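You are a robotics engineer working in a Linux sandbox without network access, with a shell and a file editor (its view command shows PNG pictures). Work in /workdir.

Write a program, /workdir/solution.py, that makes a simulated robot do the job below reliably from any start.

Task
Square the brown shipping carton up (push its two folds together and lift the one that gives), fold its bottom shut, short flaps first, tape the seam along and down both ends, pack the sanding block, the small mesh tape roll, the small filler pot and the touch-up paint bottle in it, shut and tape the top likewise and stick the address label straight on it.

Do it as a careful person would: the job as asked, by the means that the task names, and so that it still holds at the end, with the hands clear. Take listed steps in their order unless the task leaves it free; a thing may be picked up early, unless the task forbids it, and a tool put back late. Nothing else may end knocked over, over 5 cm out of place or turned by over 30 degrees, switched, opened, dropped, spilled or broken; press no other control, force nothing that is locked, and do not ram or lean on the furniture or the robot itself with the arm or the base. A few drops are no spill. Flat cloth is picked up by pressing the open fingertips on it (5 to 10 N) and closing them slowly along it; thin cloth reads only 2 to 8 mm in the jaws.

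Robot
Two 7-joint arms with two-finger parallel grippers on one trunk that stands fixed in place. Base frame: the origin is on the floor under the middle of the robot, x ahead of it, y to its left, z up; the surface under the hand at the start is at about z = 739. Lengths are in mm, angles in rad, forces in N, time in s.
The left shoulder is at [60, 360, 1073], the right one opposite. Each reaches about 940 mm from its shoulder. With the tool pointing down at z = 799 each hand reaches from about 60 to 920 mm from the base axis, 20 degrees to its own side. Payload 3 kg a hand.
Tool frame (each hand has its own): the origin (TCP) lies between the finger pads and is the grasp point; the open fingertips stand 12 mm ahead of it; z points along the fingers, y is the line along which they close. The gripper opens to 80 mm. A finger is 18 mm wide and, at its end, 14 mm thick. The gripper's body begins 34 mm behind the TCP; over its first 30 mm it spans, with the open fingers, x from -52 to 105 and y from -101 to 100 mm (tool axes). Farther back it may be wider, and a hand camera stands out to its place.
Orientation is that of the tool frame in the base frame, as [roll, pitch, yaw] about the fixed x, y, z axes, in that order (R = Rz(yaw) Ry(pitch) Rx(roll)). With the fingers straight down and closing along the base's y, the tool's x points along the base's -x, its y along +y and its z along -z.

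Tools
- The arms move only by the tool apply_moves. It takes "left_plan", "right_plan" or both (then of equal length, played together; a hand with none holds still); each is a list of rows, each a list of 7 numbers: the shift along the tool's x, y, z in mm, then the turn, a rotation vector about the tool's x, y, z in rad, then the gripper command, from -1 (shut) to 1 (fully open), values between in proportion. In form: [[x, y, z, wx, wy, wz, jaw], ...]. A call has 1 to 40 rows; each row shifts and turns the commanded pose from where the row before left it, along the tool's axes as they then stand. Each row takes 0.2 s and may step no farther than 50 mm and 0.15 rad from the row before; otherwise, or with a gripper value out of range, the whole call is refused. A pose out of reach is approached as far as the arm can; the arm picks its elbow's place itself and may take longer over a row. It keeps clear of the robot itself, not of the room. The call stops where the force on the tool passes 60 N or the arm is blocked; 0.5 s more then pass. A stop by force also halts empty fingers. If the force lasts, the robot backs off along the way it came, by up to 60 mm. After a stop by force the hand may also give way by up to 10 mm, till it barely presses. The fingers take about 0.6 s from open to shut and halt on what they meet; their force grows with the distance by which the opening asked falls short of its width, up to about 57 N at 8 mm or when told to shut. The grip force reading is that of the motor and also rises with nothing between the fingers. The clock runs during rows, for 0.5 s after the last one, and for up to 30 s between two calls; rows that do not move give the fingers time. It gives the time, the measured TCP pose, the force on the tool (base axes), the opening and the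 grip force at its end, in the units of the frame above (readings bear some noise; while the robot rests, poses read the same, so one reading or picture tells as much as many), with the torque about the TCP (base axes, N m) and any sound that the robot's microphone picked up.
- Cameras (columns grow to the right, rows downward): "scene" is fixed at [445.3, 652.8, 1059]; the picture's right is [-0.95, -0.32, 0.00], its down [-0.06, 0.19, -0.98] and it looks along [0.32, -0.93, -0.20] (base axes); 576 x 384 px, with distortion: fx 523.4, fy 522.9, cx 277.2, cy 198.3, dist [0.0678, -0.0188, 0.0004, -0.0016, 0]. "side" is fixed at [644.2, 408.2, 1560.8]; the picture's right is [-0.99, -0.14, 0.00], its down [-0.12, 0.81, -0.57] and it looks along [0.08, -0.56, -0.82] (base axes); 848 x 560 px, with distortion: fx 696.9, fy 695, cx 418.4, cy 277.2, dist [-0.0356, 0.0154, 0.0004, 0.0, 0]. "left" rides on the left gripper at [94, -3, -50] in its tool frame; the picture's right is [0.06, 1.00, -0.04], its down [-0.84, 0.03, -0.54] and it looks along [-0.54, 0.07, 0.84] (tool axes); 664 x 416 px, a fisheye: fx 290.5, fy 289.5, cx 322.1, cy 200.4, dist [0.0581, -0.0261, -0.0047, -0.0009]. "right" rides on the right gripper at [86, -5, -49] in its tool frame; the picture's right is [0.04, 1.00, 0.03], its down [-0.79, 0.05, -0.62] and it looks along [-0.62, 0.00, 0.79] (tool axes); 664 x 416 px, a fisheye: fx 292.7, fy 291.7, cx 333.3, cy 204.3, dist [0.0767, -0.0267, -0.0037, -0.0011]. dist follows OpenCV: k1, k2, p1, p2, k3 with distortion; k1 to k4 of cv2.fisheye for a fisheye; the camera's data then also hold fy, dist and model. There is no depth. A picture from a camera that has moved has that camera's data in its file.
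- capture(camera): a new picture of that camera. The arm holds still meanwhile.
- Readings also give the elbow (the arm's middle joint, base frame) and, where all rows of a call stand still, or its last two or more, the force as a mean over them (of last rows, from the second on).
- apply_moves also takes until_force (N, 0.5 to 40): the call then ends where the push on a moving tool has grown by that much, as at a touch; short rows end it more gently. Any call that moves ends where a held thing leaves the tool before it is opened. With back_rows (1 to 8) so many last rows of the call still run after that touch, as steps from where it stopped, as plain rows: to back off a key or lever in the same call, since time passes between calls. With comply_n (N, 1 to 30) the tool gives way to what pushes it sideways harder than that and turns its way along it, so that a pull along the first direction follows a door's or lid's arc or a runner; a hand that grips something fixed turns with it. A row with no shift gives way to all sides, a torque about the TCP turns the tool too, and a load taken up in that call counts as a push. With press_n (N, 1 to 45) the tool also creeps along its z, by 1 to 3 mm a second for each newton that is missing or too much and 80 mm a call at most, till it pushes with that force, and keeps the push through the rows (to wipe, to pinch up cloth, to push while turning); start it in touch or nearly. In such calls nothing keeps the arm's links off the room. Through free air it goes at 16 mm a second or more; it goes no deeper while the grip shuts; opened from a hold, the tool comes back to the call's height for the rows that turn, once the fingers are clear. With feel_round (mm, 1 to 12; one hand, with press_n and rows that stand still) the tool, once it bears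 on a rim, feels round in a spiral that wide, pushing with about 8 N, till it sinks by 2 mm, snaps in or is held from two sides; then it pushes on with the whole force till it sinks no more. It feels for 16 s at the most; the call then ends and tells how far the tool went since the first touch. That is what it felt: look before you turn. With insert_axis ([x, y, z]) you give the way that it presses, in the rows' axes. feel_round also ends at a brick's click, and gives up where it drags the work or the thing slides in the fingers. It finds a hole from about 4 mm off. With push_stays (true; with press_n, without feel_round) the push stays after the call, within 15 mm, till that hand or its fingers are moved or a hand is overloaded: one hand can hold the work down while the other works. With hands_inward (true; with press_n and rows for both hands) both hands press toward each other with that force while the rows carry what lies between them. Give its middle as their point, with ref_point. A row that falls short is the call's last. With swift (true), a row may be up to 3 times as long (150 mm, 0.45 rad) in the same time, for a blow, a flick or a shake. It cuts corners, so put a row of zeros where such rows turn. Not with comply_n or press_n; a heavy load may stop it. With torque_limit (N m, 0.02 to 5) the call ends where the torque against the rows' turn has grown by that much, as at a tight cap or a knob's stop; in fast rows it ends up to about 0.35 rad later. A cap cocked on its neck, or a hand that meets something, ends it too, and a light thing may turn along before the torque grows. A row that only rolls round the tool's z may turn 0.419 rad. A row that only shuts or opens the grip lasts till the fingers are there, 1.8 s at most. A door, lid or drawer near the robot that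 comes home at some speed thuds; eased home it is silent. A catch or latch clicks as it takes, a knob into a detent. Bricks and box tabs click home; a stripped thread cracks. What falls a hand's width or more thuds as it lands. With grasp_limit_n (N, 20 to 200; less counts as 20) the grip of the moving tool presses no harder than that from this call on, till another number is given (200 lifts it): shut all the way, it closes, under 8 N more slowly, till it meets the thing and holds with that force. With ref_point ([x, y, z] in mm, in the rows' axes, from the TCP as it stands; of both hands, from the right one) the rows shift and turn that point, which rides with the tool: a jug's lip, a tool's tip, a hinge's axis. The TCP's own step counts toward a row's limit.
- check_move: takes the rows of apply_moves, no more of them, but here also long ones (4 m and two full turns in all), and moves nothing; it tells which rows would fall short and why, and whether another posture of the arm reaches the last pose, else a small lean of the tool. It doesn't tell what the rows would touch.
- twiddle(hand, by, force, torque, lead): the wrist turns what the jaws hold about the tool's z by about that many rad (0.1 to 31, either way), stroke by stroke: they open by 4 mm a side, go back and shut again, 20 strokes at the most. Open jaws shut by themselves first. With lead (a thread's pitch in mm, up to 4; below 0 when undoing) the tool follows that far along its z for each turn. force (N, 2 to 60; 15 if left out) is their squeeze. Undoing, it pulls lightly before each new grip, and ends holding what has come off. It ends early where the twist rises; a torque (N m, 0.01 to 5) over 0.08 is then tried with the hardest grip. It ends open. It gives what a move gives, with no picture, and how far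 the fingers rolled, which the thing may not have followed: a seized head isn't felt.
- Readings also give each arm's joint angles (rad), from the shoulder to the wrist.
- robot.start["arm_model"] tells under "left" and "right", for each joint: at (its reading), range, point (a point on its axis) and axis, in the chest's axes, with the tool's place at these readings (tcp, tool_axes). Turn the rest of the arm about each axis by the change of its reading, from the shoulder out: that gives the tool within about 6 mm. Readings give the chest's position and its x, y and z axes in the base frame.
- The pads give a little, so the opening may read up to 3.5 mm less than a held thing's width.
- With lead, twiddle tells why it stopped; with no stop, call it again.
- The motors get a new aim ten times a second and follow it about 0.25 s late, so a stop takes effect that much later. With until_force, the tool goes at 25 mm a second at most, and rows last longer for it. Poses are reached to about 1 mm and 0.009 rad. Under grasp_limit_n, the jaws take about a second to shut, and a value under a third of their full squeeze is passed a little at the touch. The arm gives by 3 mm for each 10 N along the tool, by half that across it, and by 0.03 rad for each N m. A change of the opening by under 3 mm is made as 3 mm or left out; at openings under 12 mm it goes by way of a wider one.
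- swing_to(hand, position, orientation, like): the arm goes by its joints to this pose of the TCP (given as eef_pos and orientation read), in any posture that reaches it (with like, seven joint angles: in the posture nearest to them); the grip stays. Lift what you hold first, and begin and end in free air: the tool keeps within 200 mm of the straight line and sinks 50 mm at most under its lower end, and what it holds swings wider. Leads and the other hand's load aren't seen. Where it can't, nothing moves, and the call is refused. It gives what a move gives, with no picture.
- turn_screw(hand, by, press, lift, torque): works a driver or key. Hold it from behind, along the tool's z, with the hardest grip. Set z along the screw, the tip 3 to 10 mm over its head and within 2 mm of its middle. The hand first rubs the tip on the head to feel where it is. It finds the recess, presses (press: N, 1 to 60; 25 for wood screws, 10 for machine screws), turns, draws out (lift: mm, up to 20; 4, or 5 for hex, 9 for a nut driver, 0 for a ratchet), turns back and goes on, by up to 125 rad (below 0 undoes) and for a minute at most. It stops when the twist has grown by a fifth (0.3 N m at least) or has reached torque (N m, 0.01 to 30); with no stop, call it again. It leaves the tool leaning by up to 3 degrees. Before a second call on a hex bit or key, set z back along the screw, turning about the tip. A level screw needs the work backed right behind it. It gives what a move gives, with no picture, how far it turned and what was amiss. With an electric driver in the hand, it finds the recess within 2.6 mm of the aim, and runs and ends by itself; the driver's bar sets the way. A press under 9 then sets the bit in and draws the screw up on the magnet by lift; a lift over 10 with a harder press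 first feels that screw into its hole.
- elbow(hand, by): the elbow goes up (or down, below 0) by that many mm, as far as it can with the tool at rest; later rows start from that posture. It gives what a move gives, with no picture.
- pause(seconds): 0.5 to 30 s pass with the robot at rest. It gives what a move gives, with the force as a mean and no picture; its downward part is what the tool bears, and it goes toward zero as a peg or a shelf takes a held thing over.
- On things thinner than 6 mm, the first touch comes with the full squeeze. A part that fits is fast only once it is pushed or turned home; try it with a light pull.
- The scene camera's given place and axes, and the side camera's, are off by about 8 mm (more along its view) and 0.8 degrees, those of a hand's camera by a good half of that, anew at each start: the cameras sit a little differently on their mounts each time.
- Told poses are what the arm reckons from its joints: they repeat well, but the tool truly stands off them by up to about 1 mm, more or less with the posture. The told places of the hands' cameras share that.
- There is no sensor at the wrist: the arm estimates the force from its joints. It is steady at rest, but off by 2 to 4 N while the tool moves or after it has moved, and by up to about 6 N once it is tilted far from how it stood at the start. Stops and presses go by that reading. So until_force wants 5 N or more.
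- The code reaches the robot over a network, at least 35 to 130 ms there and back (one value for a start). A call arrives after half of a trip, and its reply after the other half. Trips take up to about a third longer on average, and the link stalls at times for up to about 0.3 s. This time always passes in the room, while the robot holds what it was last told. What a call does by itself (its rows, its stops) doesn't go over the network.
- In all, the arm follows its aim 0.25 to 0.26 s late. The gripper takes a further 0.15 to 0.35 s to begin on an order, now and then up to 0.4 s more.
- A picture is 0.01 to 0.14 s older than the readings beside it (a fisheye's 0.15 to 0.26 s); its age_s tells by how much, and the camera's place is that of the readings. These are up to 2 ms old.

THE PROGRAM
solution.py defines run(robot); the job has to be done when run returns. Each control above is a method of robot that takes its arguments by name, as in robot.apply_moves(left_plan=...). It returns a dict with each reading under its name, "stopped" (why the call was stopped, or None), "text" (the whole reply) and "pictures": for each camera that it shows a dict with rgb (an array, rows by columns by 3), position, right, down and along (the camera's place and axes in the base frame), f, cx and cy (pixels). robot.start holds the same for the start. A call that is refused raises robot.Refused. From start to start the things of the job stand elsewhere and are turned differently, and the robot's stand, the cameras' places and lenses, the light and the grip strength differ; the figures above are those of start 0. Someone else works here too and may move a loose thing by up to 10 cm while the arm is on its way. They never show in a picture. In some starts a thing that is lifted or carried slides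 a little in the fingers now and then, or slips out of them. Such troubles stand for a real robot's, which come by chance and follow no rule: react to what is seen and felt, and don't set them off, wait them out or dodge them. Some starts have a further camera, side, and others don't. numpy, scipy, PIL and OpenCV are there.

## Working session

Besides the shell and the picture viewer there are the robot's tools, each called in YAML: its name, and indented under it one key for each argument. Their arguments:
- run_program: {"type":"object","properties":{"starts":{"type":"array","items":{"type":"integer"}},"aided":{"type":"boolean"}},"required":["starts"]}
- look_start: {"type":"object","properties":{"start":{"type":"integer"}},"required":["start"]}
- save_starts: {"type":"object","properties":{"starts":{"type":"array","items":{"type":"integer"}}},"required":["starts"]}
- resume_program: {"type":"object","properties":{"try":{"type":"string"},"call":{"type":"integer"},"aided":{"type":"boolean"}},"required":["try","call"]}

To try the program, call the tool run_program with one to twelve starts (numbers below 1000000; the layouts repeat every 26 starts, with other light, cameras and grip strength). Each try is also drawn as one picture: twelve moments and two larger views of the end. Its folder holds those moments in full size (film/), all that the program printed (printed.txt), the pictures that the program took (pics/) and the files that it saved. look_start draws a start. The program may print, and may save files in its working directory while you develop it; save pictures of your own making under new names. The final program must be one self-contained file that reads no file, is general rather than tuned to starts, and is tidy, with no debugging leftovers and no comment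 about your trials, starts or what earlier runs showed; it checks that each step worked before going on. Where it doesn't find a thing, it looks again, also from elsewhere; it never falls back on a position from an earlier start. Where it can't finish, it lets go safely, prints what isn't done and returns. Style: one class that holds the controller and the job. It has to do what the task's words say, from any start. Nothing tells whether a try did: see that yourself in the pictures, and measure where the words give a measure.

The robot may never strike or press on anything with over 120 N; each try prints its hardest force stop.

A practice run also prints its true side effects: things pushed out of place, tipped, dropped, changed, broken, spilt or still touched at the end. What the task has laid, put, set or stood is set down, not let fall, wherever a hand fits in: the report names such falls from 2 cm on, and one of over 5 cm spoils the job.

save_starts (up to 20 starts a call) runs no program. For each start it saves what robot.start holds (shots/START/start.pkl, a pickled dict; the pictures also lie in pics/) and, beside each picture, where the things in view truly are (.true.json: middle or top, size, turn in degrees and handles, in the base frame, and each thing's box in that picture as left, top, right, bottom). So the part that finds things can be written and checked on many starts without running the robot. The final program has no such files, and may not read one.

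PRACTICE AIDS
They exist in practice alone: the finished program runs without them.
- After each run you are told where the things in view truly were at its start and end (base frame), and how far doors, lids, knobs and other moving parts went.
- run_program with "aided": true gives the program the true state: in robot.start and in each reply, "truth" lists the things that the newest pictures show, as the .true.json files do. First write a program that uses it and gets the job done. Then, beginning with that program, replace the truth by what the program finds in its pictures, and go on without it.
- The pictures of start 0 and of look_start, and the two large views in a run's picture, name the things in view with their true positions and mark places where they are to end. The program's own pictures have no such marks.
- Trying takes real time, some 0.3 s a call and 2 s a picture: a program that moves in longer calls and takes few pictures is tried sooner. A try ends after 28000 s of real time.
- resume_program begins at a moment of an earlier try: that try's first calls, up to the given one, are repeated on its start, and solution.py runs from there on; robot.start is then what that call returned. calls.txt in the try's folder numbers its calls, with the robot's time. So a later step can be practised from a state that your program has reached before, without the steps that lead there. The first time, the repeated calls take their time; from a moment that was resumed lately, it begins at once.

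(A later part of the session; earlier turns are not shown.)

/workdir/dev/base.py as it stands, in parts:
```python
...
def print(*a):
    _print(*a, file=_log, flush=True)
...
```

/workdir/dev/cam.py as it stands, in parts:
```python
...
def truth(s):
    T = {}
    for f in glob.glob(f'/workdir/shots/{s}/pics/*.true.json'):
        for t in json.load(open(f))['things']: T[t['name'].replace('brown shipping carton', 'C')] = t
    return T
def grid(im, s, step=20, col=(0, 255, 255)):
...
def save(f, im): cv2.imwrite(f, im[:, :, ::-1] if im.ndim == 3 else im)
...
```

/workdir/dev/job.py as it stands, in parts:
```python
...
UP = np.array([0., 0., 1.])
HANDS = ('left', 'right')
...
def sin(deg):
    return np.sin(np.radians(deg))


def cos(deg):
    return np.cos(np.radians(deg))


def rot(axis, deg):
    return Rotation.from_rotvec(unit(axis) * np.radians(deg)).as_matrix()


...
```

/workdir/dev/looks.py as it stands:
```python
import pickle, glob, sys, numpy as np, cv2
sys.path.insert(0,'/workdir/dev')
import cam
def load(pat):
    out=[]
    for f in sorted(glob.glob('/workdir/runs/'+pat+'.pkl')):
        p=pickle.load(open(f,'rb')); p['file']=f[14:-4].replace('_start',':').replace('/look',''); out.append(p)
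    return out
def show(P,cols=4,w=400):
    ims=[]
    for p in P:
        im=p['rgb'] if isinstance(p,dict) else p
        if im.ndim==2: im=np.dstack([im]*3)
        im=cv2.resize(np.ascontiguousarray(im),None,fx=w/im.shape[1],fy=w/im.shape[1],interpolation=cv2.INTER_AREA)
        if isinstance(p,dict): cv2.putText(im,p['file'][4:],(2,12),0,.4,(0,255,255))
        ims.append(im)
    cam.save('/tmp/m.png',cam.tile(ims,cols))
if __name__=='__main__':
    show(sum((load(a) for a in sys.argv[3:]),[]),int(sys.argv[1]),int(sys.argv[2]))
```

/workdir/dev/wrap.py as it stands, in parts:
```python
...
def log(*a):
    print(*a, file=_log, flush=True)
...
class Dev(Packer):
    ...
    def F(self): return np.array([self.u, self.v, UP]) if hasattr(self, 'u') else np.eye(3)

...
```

View /tmp/m.png

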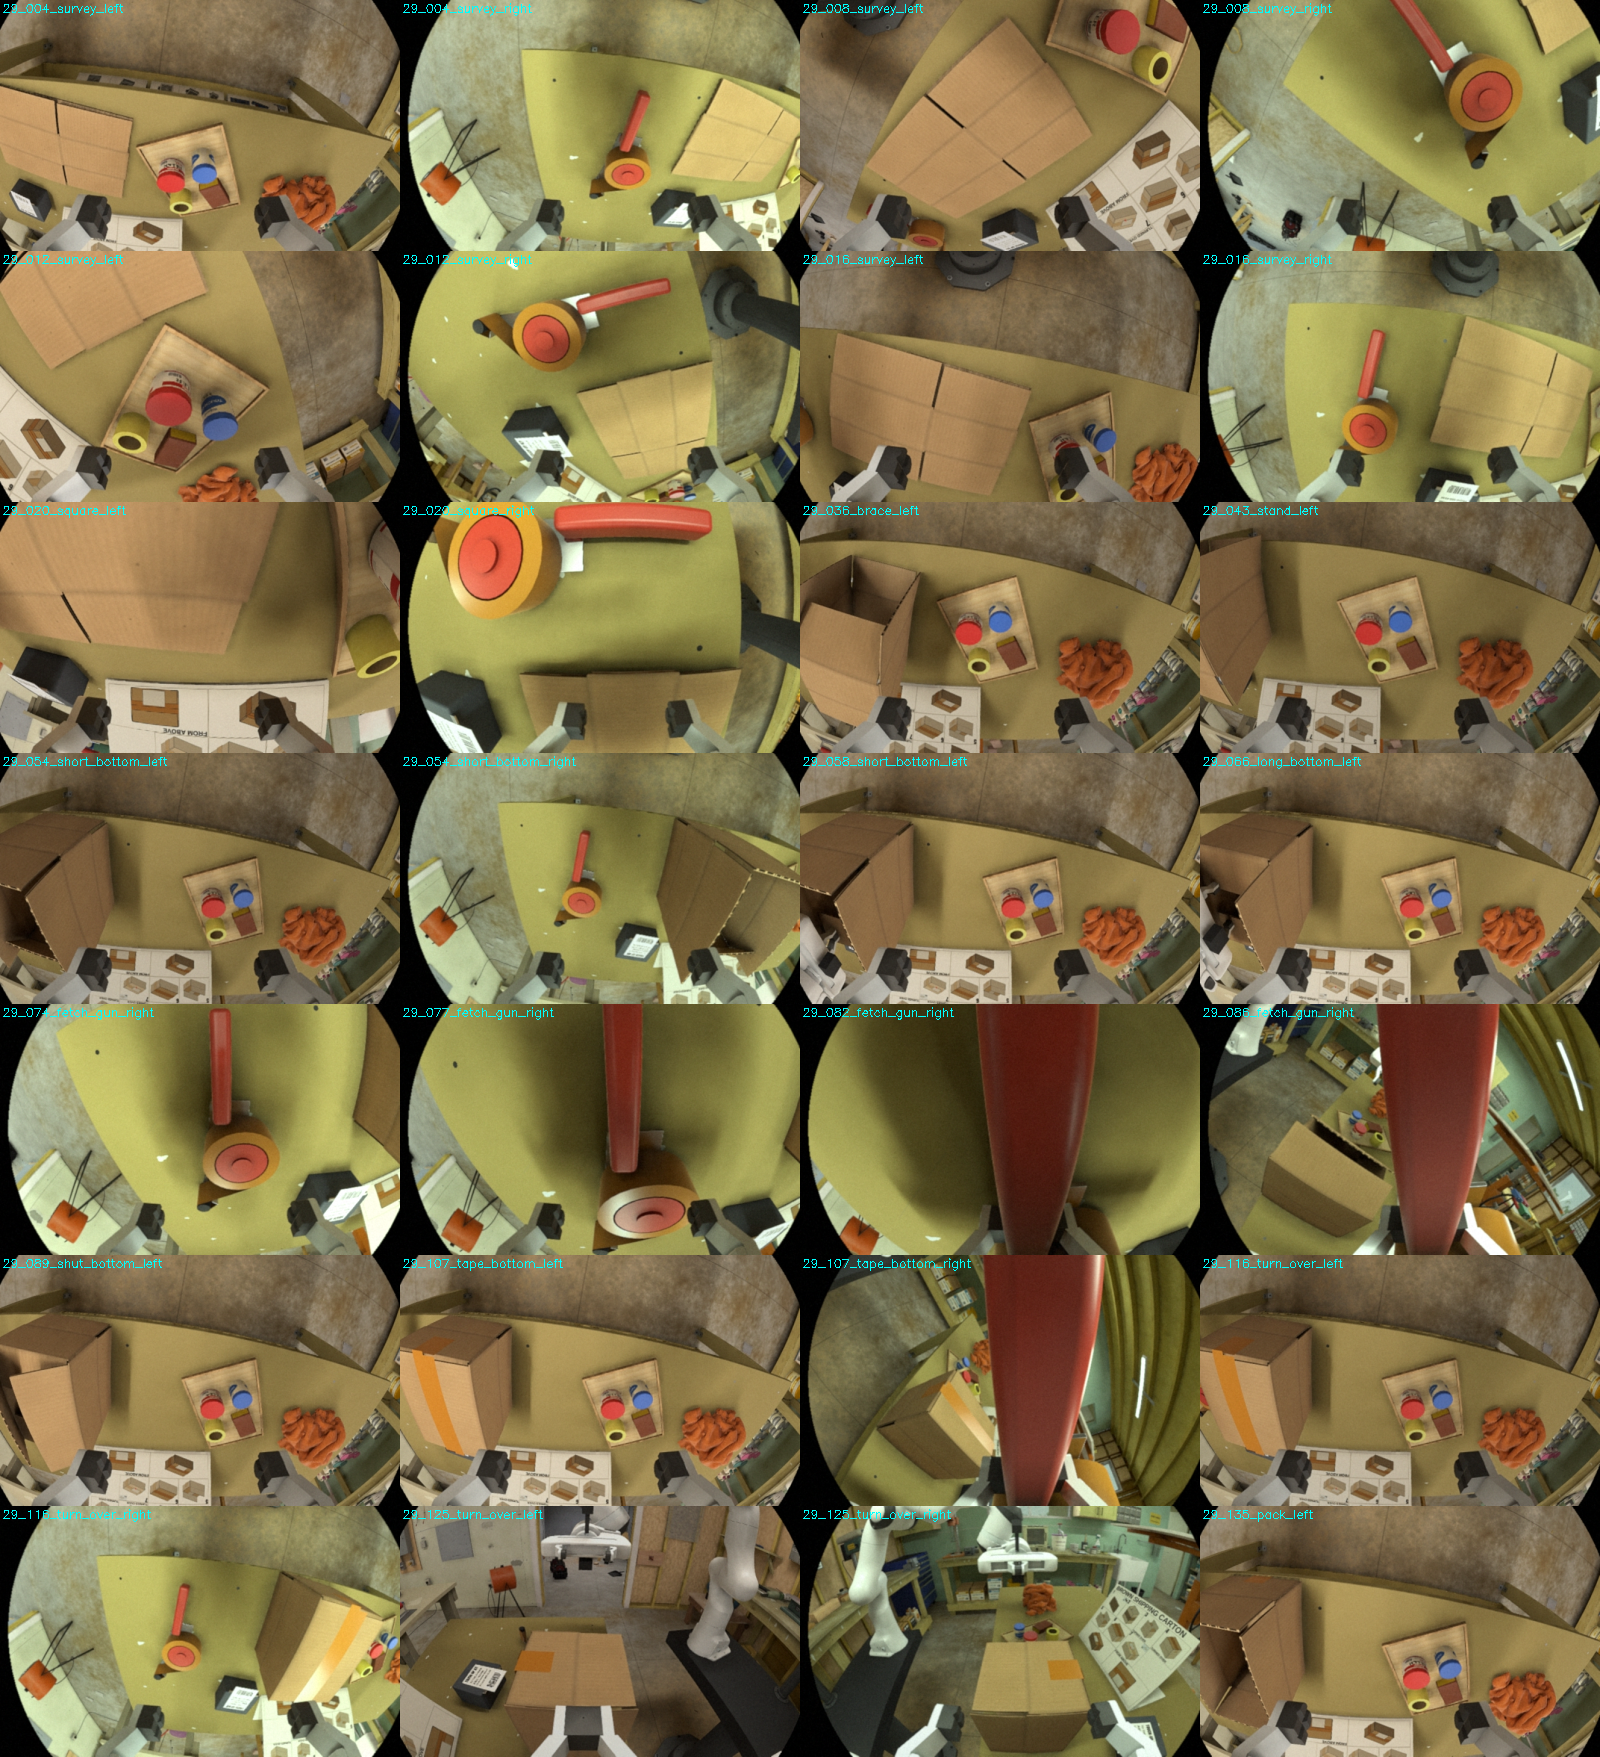

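```bash
cd /workdir && cat > dev/c1.py <<'P'
import sys; sys.path.insert(0,'/workdir/dev')
from looks import *
from scipy.optimize import least_squares
from scipy.spatial.transform import Rotation
import itertools, time
np.set_printoptions(precision=2,suppress=True,linewidth=200)
def rays(p,px):
    a=(np.asarray(px,float)-[p['cx'],p['cy']])/[p['f'],p['fy']]
    d=np.linalg.norm(a,axis=-1,keepdims=True)+1e-9
    T=np.linspace(0,1.2,200); t=np.interp(d,T*np.polyval([*p['dist'][::-1],1],T*T),T)
    return np.concatenate([a/d*np.sin(t),np.cos(t)],-1)
def calibrate(P,verbose=True):
    sift=cv2.SIFT_create(1500,contrastThreshold=.01); F=[]
    for p in P:
        k,d=sift.detectAndCompute(cv2.cvtColor(p['rgb'],cv2.COLOR_RGB2GRAY),None)
        r=rays(p,np.array([x.pt for x in k])-.25); ok=r[:,2]>.52
        F.append((r[ok],d[ok]))
    pairs=[]
    for i,j in itertools.combinations(range(len(P)),2):
        m=[(a.queryIdx,a.trainIdx) for a,b in cv2.BFMatcher().knnMatch(F[i][1],F[j][1],2) if a.distance<.75*b.distance]
        if m: m=np.array(m); pairs.append((i,j,F[i][0][m[:,0]],F[j][0][m[:,1]]))
    def miss(x):
        C=[]
        for p in P:
            e=x.reshape(2,6)[int(p['hand']=='right')]; R=np.column_stack([p['right'],p['down'],p['along']])
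            C.append((p['position']+R@e[:3],R@Rotation.from_rotvec(e[3:]/600).as_matrix()))
        out=[]
        for i,j,a,b in pairs:
            a,b,t=a@C[i][1].T,b@C[j][1].T,C[j][0]-C[i][0]
            na,nb=np.cross(t,a),np.cross(t,b)
            out.append(300*(na*b).sum(1)/np.sqrt((na**2+nb**2).sum(1)))
        return np.concatenate(out)
    x=np.zeros(12)
    for gate in (15,4,1.5):
        keep=abs(miss(x))<gate
        r=least_squares(lambda x:np.r_[miss(x)[keep],x/10],x,loss='soft_l1',f_scale=gate/4); x=r.x
    if verbose: print(len(keep),keep.sum(),'rms %.2f'%r.fun.std(),x,'sd',np.sqrt(np.diag(np.linalg.inv(r.jac.T@r.jac)))[[0,1,2,6,7,8]]*r.fun.std())
    return x
if __name__=='__main__':
    for r in ('058_start27','060_start27','058_start29','060_start29','058_start33','060_start33','058_start38','060_start31','060_start34','060_start37'):
        t=time.time(); print(r,end=' '); calibrate(load(r+'/look_*survey*'))
    print(time.time()-t)
P
python3 dev/c1.py
```

```text
058_start27 1973 1107 rms 0.39 [-0.12 -3.63  6.33 -3.85  7.3  -0.75  0.89 -1.11  0.84 -0.83  0.56 -0.64] sd [0.15 0.17 0.29 0.13 0.23 0.32]
060_start27 1959 1103 rms 0.38 [ 0.55 -2.32  5.46 -2.88  6.92 -0.77  1.14 -0.61  0.51  0.17  0.54 -0.44] sd [0.05 0.17 0.28 0.1  0.2  0.28]
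058_start29 1654 684 rms 0.45 [ 0.64 -3.26  3.25 -2.7  -0.36  4.07  2.13 -1.59  3.73 -4.52 -0.43  0.87] sd [0.2  0.37 0.44 0.15 0.37 0.52]
060_start29 1691 674 rms 0.45 [ 0.57 -3.16  3.33 -2.43 -0.28  3.95  0.31 -1.07  4.48 -3.78  0.33  1.05] sd [0.2  0.36 0.44 0.21 0.31 0.47]
058_start33 2538 1648 rms 0.36 [ 1.78  2.11  1.64 -0.28  2.31  0.19 -0.97  3.61  4.49 -2.47 -1.81  4.89] sd [0.13 0.23 0.26 0.15 0.21 0.26]
060_start33 2482 1631 rms 0.35 [ 1.84  1.99  1.99 -0.1   2.29 -0.13 -0.56  3.66  4.38 -2.4  -2.17  4.36] sd [0.14 0.23 0.25 0.08 0.24 0.26]
058_start38 2191 1165 rms 0.38 [-0.81  1.34  1.89 -3.43 -0.08  3.28  3.38  0.74 -9.79 -2.64 -4.71 -1.46] sd [0.21 0.29 0.31 0.1  0.29 0.34]
060_start31 2061 1080 rms 0.37 [ 6.51  1.99 -3.41 -1.17  3.57  2.49 -2.02 -3.33  0.78  1.26  3.59 -1.14] sd [0.17 0.27 0.3  0.03 0.18 0.31]
060_start34 1931 1064 rms 0.39 [-1.08 -1.06 12.8  -3.78 -3.56 -3.17 -0.87  2.89 -2.76  0.35 -2.37 -2.83] sd [0.14 0.27 0.31 0.04 0.26 0.37]
060_start37 2878 1891 rms 0.31 [ 0.31 -3.81 -1.83 -0.6   2.94  0.47 -0.03 -4.16 -7.64 -4.35  0.09  2.09] sd [0.04 0.16 0.19 0.04 0.16 0.25]
3.1639411449432373
```

```bash
cd /workdir && cat > dev/eye.py <<'P'
import itertools
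import numpy as np
import cv2
from scipy.optimize import least_squares
from scipy.ndimage import gaussian_filter1d
from job import *


def pixels(view, points):
    """Where these points show in a fisheye picture; far outside of it if they don't."""
    p = (np.asarray(points, float) - view.eye) @ view.R
    r = np.hypot(p[..., 0], p[..., 1]) + 1e-9
    t = np.arctan2(r, p[..., 2])
    spread = np.where(t < 1.03, t * np.polyval(view.lens, t * t), 9)
    return (p[..., :2] * (spread / r)[..., None] * view.f + view.c).astype(np.float32)


def rays(view, places):
    """The directions, in the camera's axes, of these places in its picture."""
    a = (np.asarray(places, float) - view.c) / view.f
    spread = np.linalg.norm(a, axis=-1, keepdims=True) + 1e-9
    t = np.linspace(0, 1.2, 200)
    t = np.interp(spread, t * np.polyval(view.lens, t * t), t)
    return np.concatenate([a / spread * np.sin(t), np.cos(t)], -1)


def sample(image, places):
    return cv2.remap(image, places.astype(np.float32), None, cv2.INTER_LINEAR)


class Eye:
    def view(self, hand, picture):
        R, error = np.column_stack([picture[k] for k in ('right', 'down', 'along')]), self.mount[hand]
        return Thing(hand=hand, rgb=picture['rgb'], eye=picture['position'] + R @ error[:3], R=R @ Rotation.from_rotvec(error[3:] / 600).as_matrix(),
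                     f=np.array([picture['f'], picture['fy']]), c=np.array([picture['cx'], picture['cy']]), lens=[*picture['dist'][::-1], 1], picture=picture)

    def calibrate(self, views):
        """Finds how the cameras truly sit on the hands, from marks that show in several views."""
        marks, pairs = [], []
        for view in views:
            found, looks = cv2.SIFT_create(1500, contrastThreshold=.01).detectAndCompute(cv2.cvtColor(view.rgb, cv2.COLOR_RGB2GRAY), None)
            ways = rays(view, np.array([mark.pt for mark in found]) - .25)
            marks.append((ways[ways[:, 2] > .52], looks[ways[:, 2] > .52]))
        for i, j in itertools.combinations(range(len(views)), 2):
            same = np.array([(a.queryIdx, a.trainIdx) for a, b in cv2.BFMatcher().knnMatch(marks[i][1], marks[j][1], 2) if a.distance < .75 * b.distance], int).reshape(-1, 2)
            a, b = marks[i][0][same[:, 0]], marks[j][0][same[:, 1]]
            moved = np.linalg.norm(a - b, axis=1) > .03
            pairs.append((i, j, a[moved], b[moved]))

        def misses(errors):
            self.mount = dict(zip(HANDS, errors.reshape(2, 6)))
            placed, out = [self.view(view.hand, view.picture) for view in views], []
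            for i, j, a, b in pairs:
                a, b, base = a @ placed[i].R.T, b @ placed[j].R.T, placed[j].eye - placed[i].eye
                m, n = np.cross(base, a), np.cross(base, b)
                out.append(300 * (m * b).sum(1) / np.sqrt((m * m + n * n).sum(1) + 1e3))
            return np.concatenate(out)
        errors = np.zeros(12)
        for gate in (15, 5, 2, 1.2):
            near = abs(misses(errors)) < gate
            errors = least_squares(lambda e: np.r_[misses(e)[near], e / 10], errors, loss='cauchy', f_scale=gate / 4).x
        misses(errors)
        return [self.view(view.hand, view.picture) for view in views]
P
cat > dev/data.py <<'P'
import sys, os; sys.path.insert(0,'/workdir/dev')
from looks import *
from eye import *
np.set_printoptions(precision=1,suppress=True,linewidth=200)
class E(Eye, Packer):
    def __init__(self, run, fresh=False):
        self.run=run; self.mount={h:np.zeros(6) for h in HANDS}; f='/workdir/runs/%s/mount.npy'%run
        if fresh or not os.path.exists(f):
            self.calibrate(self.get('*survey*')[:8]); np.save(f,[self.mount[h] for h in HANDS])
        self.mount=dict(zip(HANDS,np.load(f)))
        self.table=self.get('*survey*')[0].picture['state']['table']
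    def get(self,pat): return [self.view(p['hand'],p) for p in load(self.run+'/look_'+pat)]
RUNS=['060_start27','060_start29','060_start31','060_start33','060_start34','060_start37','058_start38']
P
cat > dev/c2.py <<'P'
from data import *
for r in RUNS+['058_start27','058_start29','058_start33']:
    e=E(r,True); V=e.get('*survey*'); T=V[-1].picture['T']; print(r,*e.mount.values())
    if r=='060_start34':
        ims=[]
        for k,z in (('small filler pot',None),('address label',None),('red tape gun',None)):
            t=T[k]; g=np.stack(np.meshgrid(np.arange(-70,70,.5),np.arange(-70,70,.5),indexing='ij'),-1)
            R=rot(UP,t['yaw']); c=np.r_[t['centre'][:2],t['foot_top_z'][1]]
            if 'gun' in k: c=c+R@[37,9,-4]
            X=c+g[...,:1]*R[:,0]+g[...,1:]*R[:,1]
            for v in V:
                im=sample(v.rgb,pixels(v,X))
                if im[140,140].sum()>0: ims.append(cam.grid(im,2,10))
        show(ims,6,280)
P
cd dev && python3 c2.py
```

```text
060_start27 [ 0.9 -2.3  5.4 -2.8  6.7 -0.7] [ 1.9 -0.2  0.5  0.6  0.1 -0.4]
060_start29 [ 0.5 -3.8  4.  -2.7 -0.4  4.5] [ 1.8 -2.6  4.5 -4.8 -0.6  0.9]
060_start31 [ 6.9  2.1 -3.5 -1.2  3.3  2.5] [-1.  -3.3  0.5  1.1  3.  -1.3]
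060_start33 [ 2.3  1.5  2.7 -0.1  2.1 -0.4] [ 1.6  4.4  5.  -2.  -2.8  3.9]
060_start34 [-1.  -1.2 13.  -3.8 -3.6 -3.3] [ 0.6  3.9 -2.2  0.9 -2.7 -3.3]
060_start37 [ 0.5 -3.4 -1.7 -0.4  2.9  0.5] [-0.  -4.1 -7.1 -4.1  0.2  2.3]
058_start38 [-1.6  2.4  1.2 -3.   0.4  3.1] [ 1.4  2.2 -9.6 -1.8 -3.7 -1.1]
058_start27 [ 0.7 -2.2  5.9 -2.9  6.6 -1.1] [ 1.8 -0.1  0.4 -0.1 -0.  -0.8]
058_start29 [ 0.6 -3.1  3.1 -2.6 -0.4  4.1] [ 2.1 -1.6  3.5 -4.5 -0.3  0.9]
058_start33 [ 2.   2.1  1.8 -0.2  2.2  0.1] [-0.5  3.5  4.5 -2.5 -2.   4.7]
```

View /tmp/m.png

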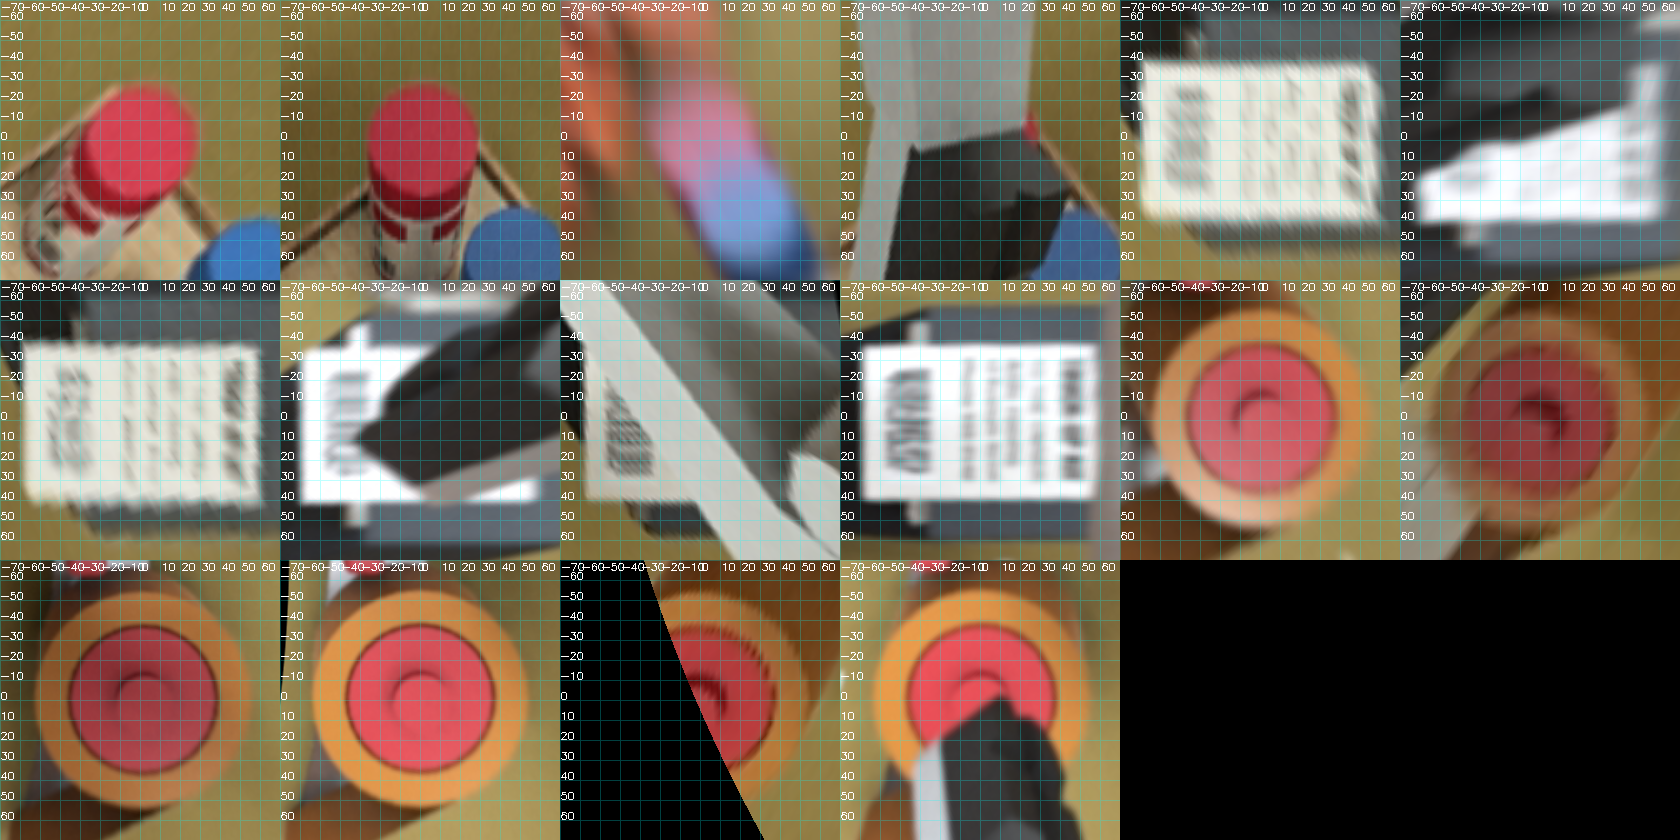

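```bash
cd /workdir/dev && cat > c3.py <<'P'
from data import *
ims=[]
for r in RUNS[:6]:
    e=E(r); V=e.get('*survey*')
    g=np.stack(np.meshgrid(np.arange(1080,400,-3.),np.arange(650,-850,-3.),[e.table+8],indexing='ij'),-1)[:,:,0]
    S=np.array([sample(v.rgb,pixels(v,g)) for v in V]).astype(float); S[S.sum(-1)==0]=np.nan
    ims.append(np.nan_to_num(np.nanmedian(S,0)).astype(np.uint8))
e=E('060_start29')
ims+=[v.picture for v in e.get('*pack*')[2:14]+e.get('*label*') if v.picture['tag']!='pick' or v.hand=='left'][:18]
show(ims,4,400)
P
python3 c3.py 2>/dev/null
```

```text
(no output)
```

View /tmp/m.png

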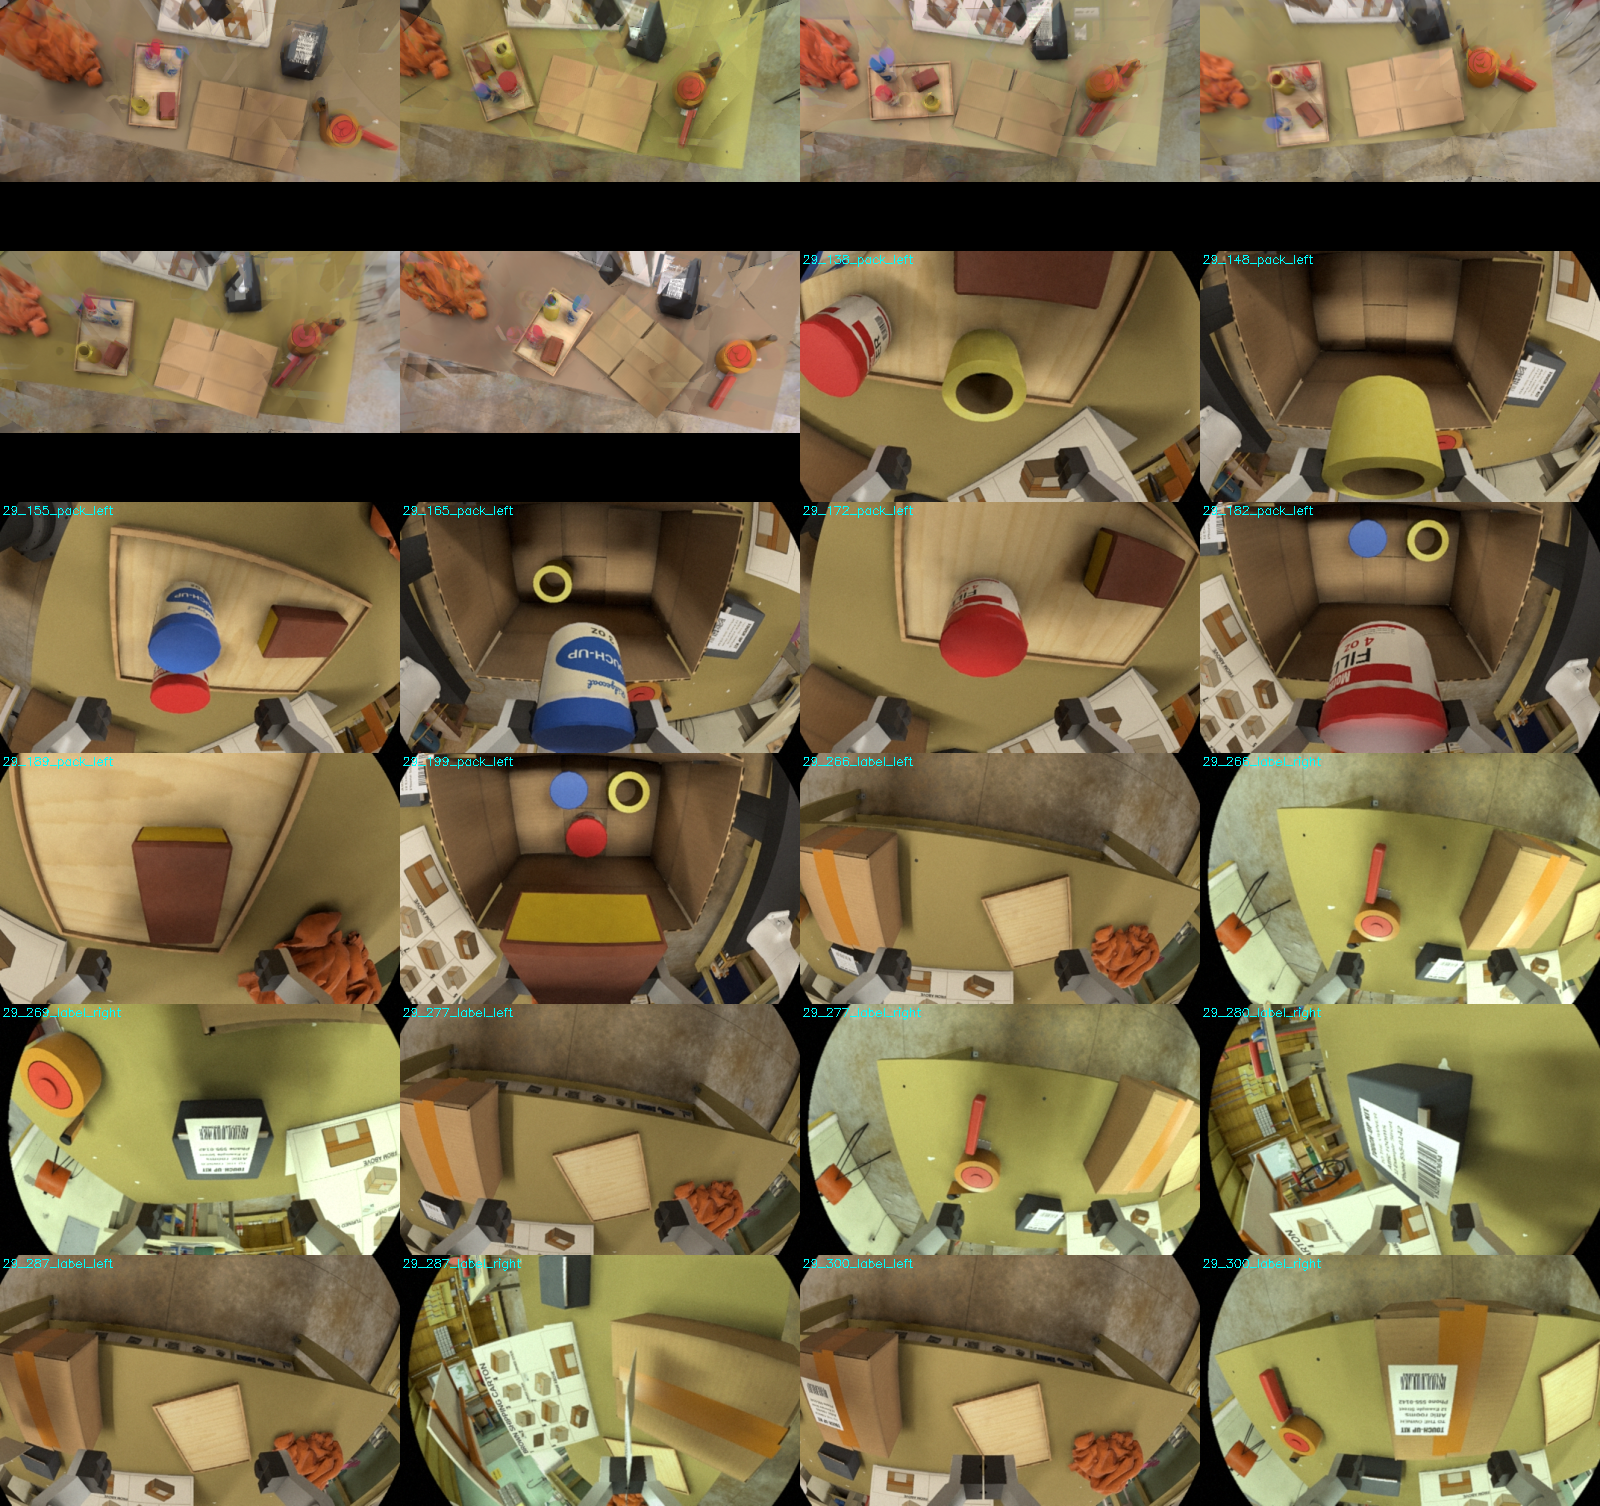

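```bash
cd /workdir/dev
cat > c4.py <<'P'
from data import *
out={}
def add(v,T,table):
    for k,off in (('small filler pot',(0,0,0)),('touch-up paint bottle',(0,0,0)),('sanding block',(0,0,0)),('small mesh tape roll',None),('red tape gun',(57,9,-4)),('red tape gun',(-80,-17,-14)),('red tape gun',(37,54,-4)),('C',(40,0,5)),('address label',None),('orange crew t-shirt',(0,0,-30)),('touch-up goods board',(0,0,-6)),('C',(330,0,-4))):
        if k not in T: continue
        t=T[k]; c=np.r_[t['centre'][:2],t['foot_top_z'][1]]; R=rot(UP,t.get('yaw',0))
        if off is not None: X=c+R@off+np.random.uniform(-4,4,(30,3))*[1,1,0]
        elif 'roll' in k: a=np.arange(0,360,12); X=c+(t['size'][0]/2-4)*np.c_[cos(a),sin(a),0*a]
        else: X=c+np.c_[np.linspace(-25,25,30),np.full(30,-20),np.zeros(30)]@R.T
        if np.linalg.norm(c-v.eye)>520: continue
        px=pixels(v,X[None]); 
        if px[0,0,1]>310: continue
        s=np.median(sample(v.rgb,px)[0],0)+8.
        if s.sum()>30: out.setdefault((k,off),[]).append([np.log(s.mean()),np.log(s[0]/s[1]),np.log(s[2]/s[1])])
for r in RUNS:
    e=E(r); V=e.get('*survey*')
    for v in V: add(v,V[-1].picture['T'],e.table)
e.mount={h:np.zeros(6) for h in HANDS}
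for s in range(13):
    d=pickle.load(open(f'/workdir/shots/{s}/start.pkl','rb'))
    for h in HANDS: add(e.view(h,d['pictures'][h]),cam.truth(s),0)
np.set_printoptions(precision=2)
for k,a in out.items(): a=np.array(a); print(k,len(a),*[np.percentile(a[:,i],[3,20,50,80,97]) for i in range(3)])
ims=[]
for r in ('060_start29','060_start31','060_start37'):
    e=E(r); V=e.get('*survey*'); T=V[-1].picture['T']; t=T['C']; R=rot(UP,t['yaw'])
    g=np.stack(np.meshgrid(np.arange(-230,230,.8),np.arange(150,-150,-.8),[0]),-1)[:,:,0]
    for v in (V[2],V[7]): ims.append(cam.grid(sample(v.rgb,pixels(v,(g+[85,0,0])@R.T+[*t['centre'][:2],e.table+11])),1.25,50))
    t=T['red tape gun']; R=rot(UP,t['yaw']); v=V[5 if r!='060_start37' else 3]
    ims.append(cam.grid(sample(v.rgb,pixels(v,(g*.75)@R.T+[*t['centre'][:2],e.table+50])),1.25/.75,20))
show(ims,3,575)
P
python3 c4.py
```

```text
('sanding block', (0, 0, 0)) 28 [4.48 4.62 4.74 4.77 4.82] [0.42 0.47 0.51 0.57 0.59] [-0.29 -0.27 -0.19 -0.1  -0.07]
('small mesh tape roll', None) 26 [4.99 5.16 5.3  5.37 5.43] [-0.01  0.04  0.07  0.09  0.14] [-0.85 -0.7  -0.63 -0.49 -0.36]
('touch-up goods board', (0, 0, -6)) 27 [4.47 4.86 5.23 5.34 5.38] [-0.01  0.14  0.16  0.21  0.41] [-0.34 -0.28 -0.24 -0.21 -0.02]
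('red tape gun', (57, 9, -4)) 25 [4.46 4.65 4.85 4.93 5.  ] [0.48 0.78 0.85 1.01 1.09] [-0.31 -0.17 -0.11  0.03  0.07]
('red tape gun', (-80, -17, -14)) 30 [4.37 4.68 4.85 4.97 5.03] [0.38 0.62 0.83 1.   1.07] [-0.28 -0.19 -0.11  0.04  0.08]
('red tape gun', (37, 54, -4)) 28 [4.55 4.77 4.88 5.01 5.1 ] [0.28 0.35 0.39 0.41 0.44] [-0.94 -0.87 -0.82 -0.57 -0.45]
('C', (40, 0, 5)) 42 [4.6  4.8  4.98 5.1  5.24] [0.12 0.19 0.22 0.24 0.26] [-0.4  -0.35 -0.3  -0.26 -0.2 ]
('C', (330, 0, -4)) 38 [4.06 4.38 4.86 5.05 5.2 ] [0.06 0.11 0.15 0.2  0.6 ] [-0.62 -0.38 -0.28 -0.19  0.01]
('small filler pot', (0, 0, 0)) 35 [4.6  4.73 4.82 4.89 4.98] [0.72 0.9  1.02 1.08 1.27] [-0.29 -0.1  -0.02  0.12  0.23]
('touch-up paint bottle', (0, 0, 0)) 27 [4.73 4.78 4.94 5.   5.08] [-0.65 -0.52 -0.43 -0.34 -0.17] [0.36 0.43 0.5  0.58 0.65]
('address label', None) 9 [5.13 5.36 5.44 5.57 5.57] [-0.02  0.    0.01  0.02  0.03] [-0.09 -0.07  0.    0.02  0.03]
```

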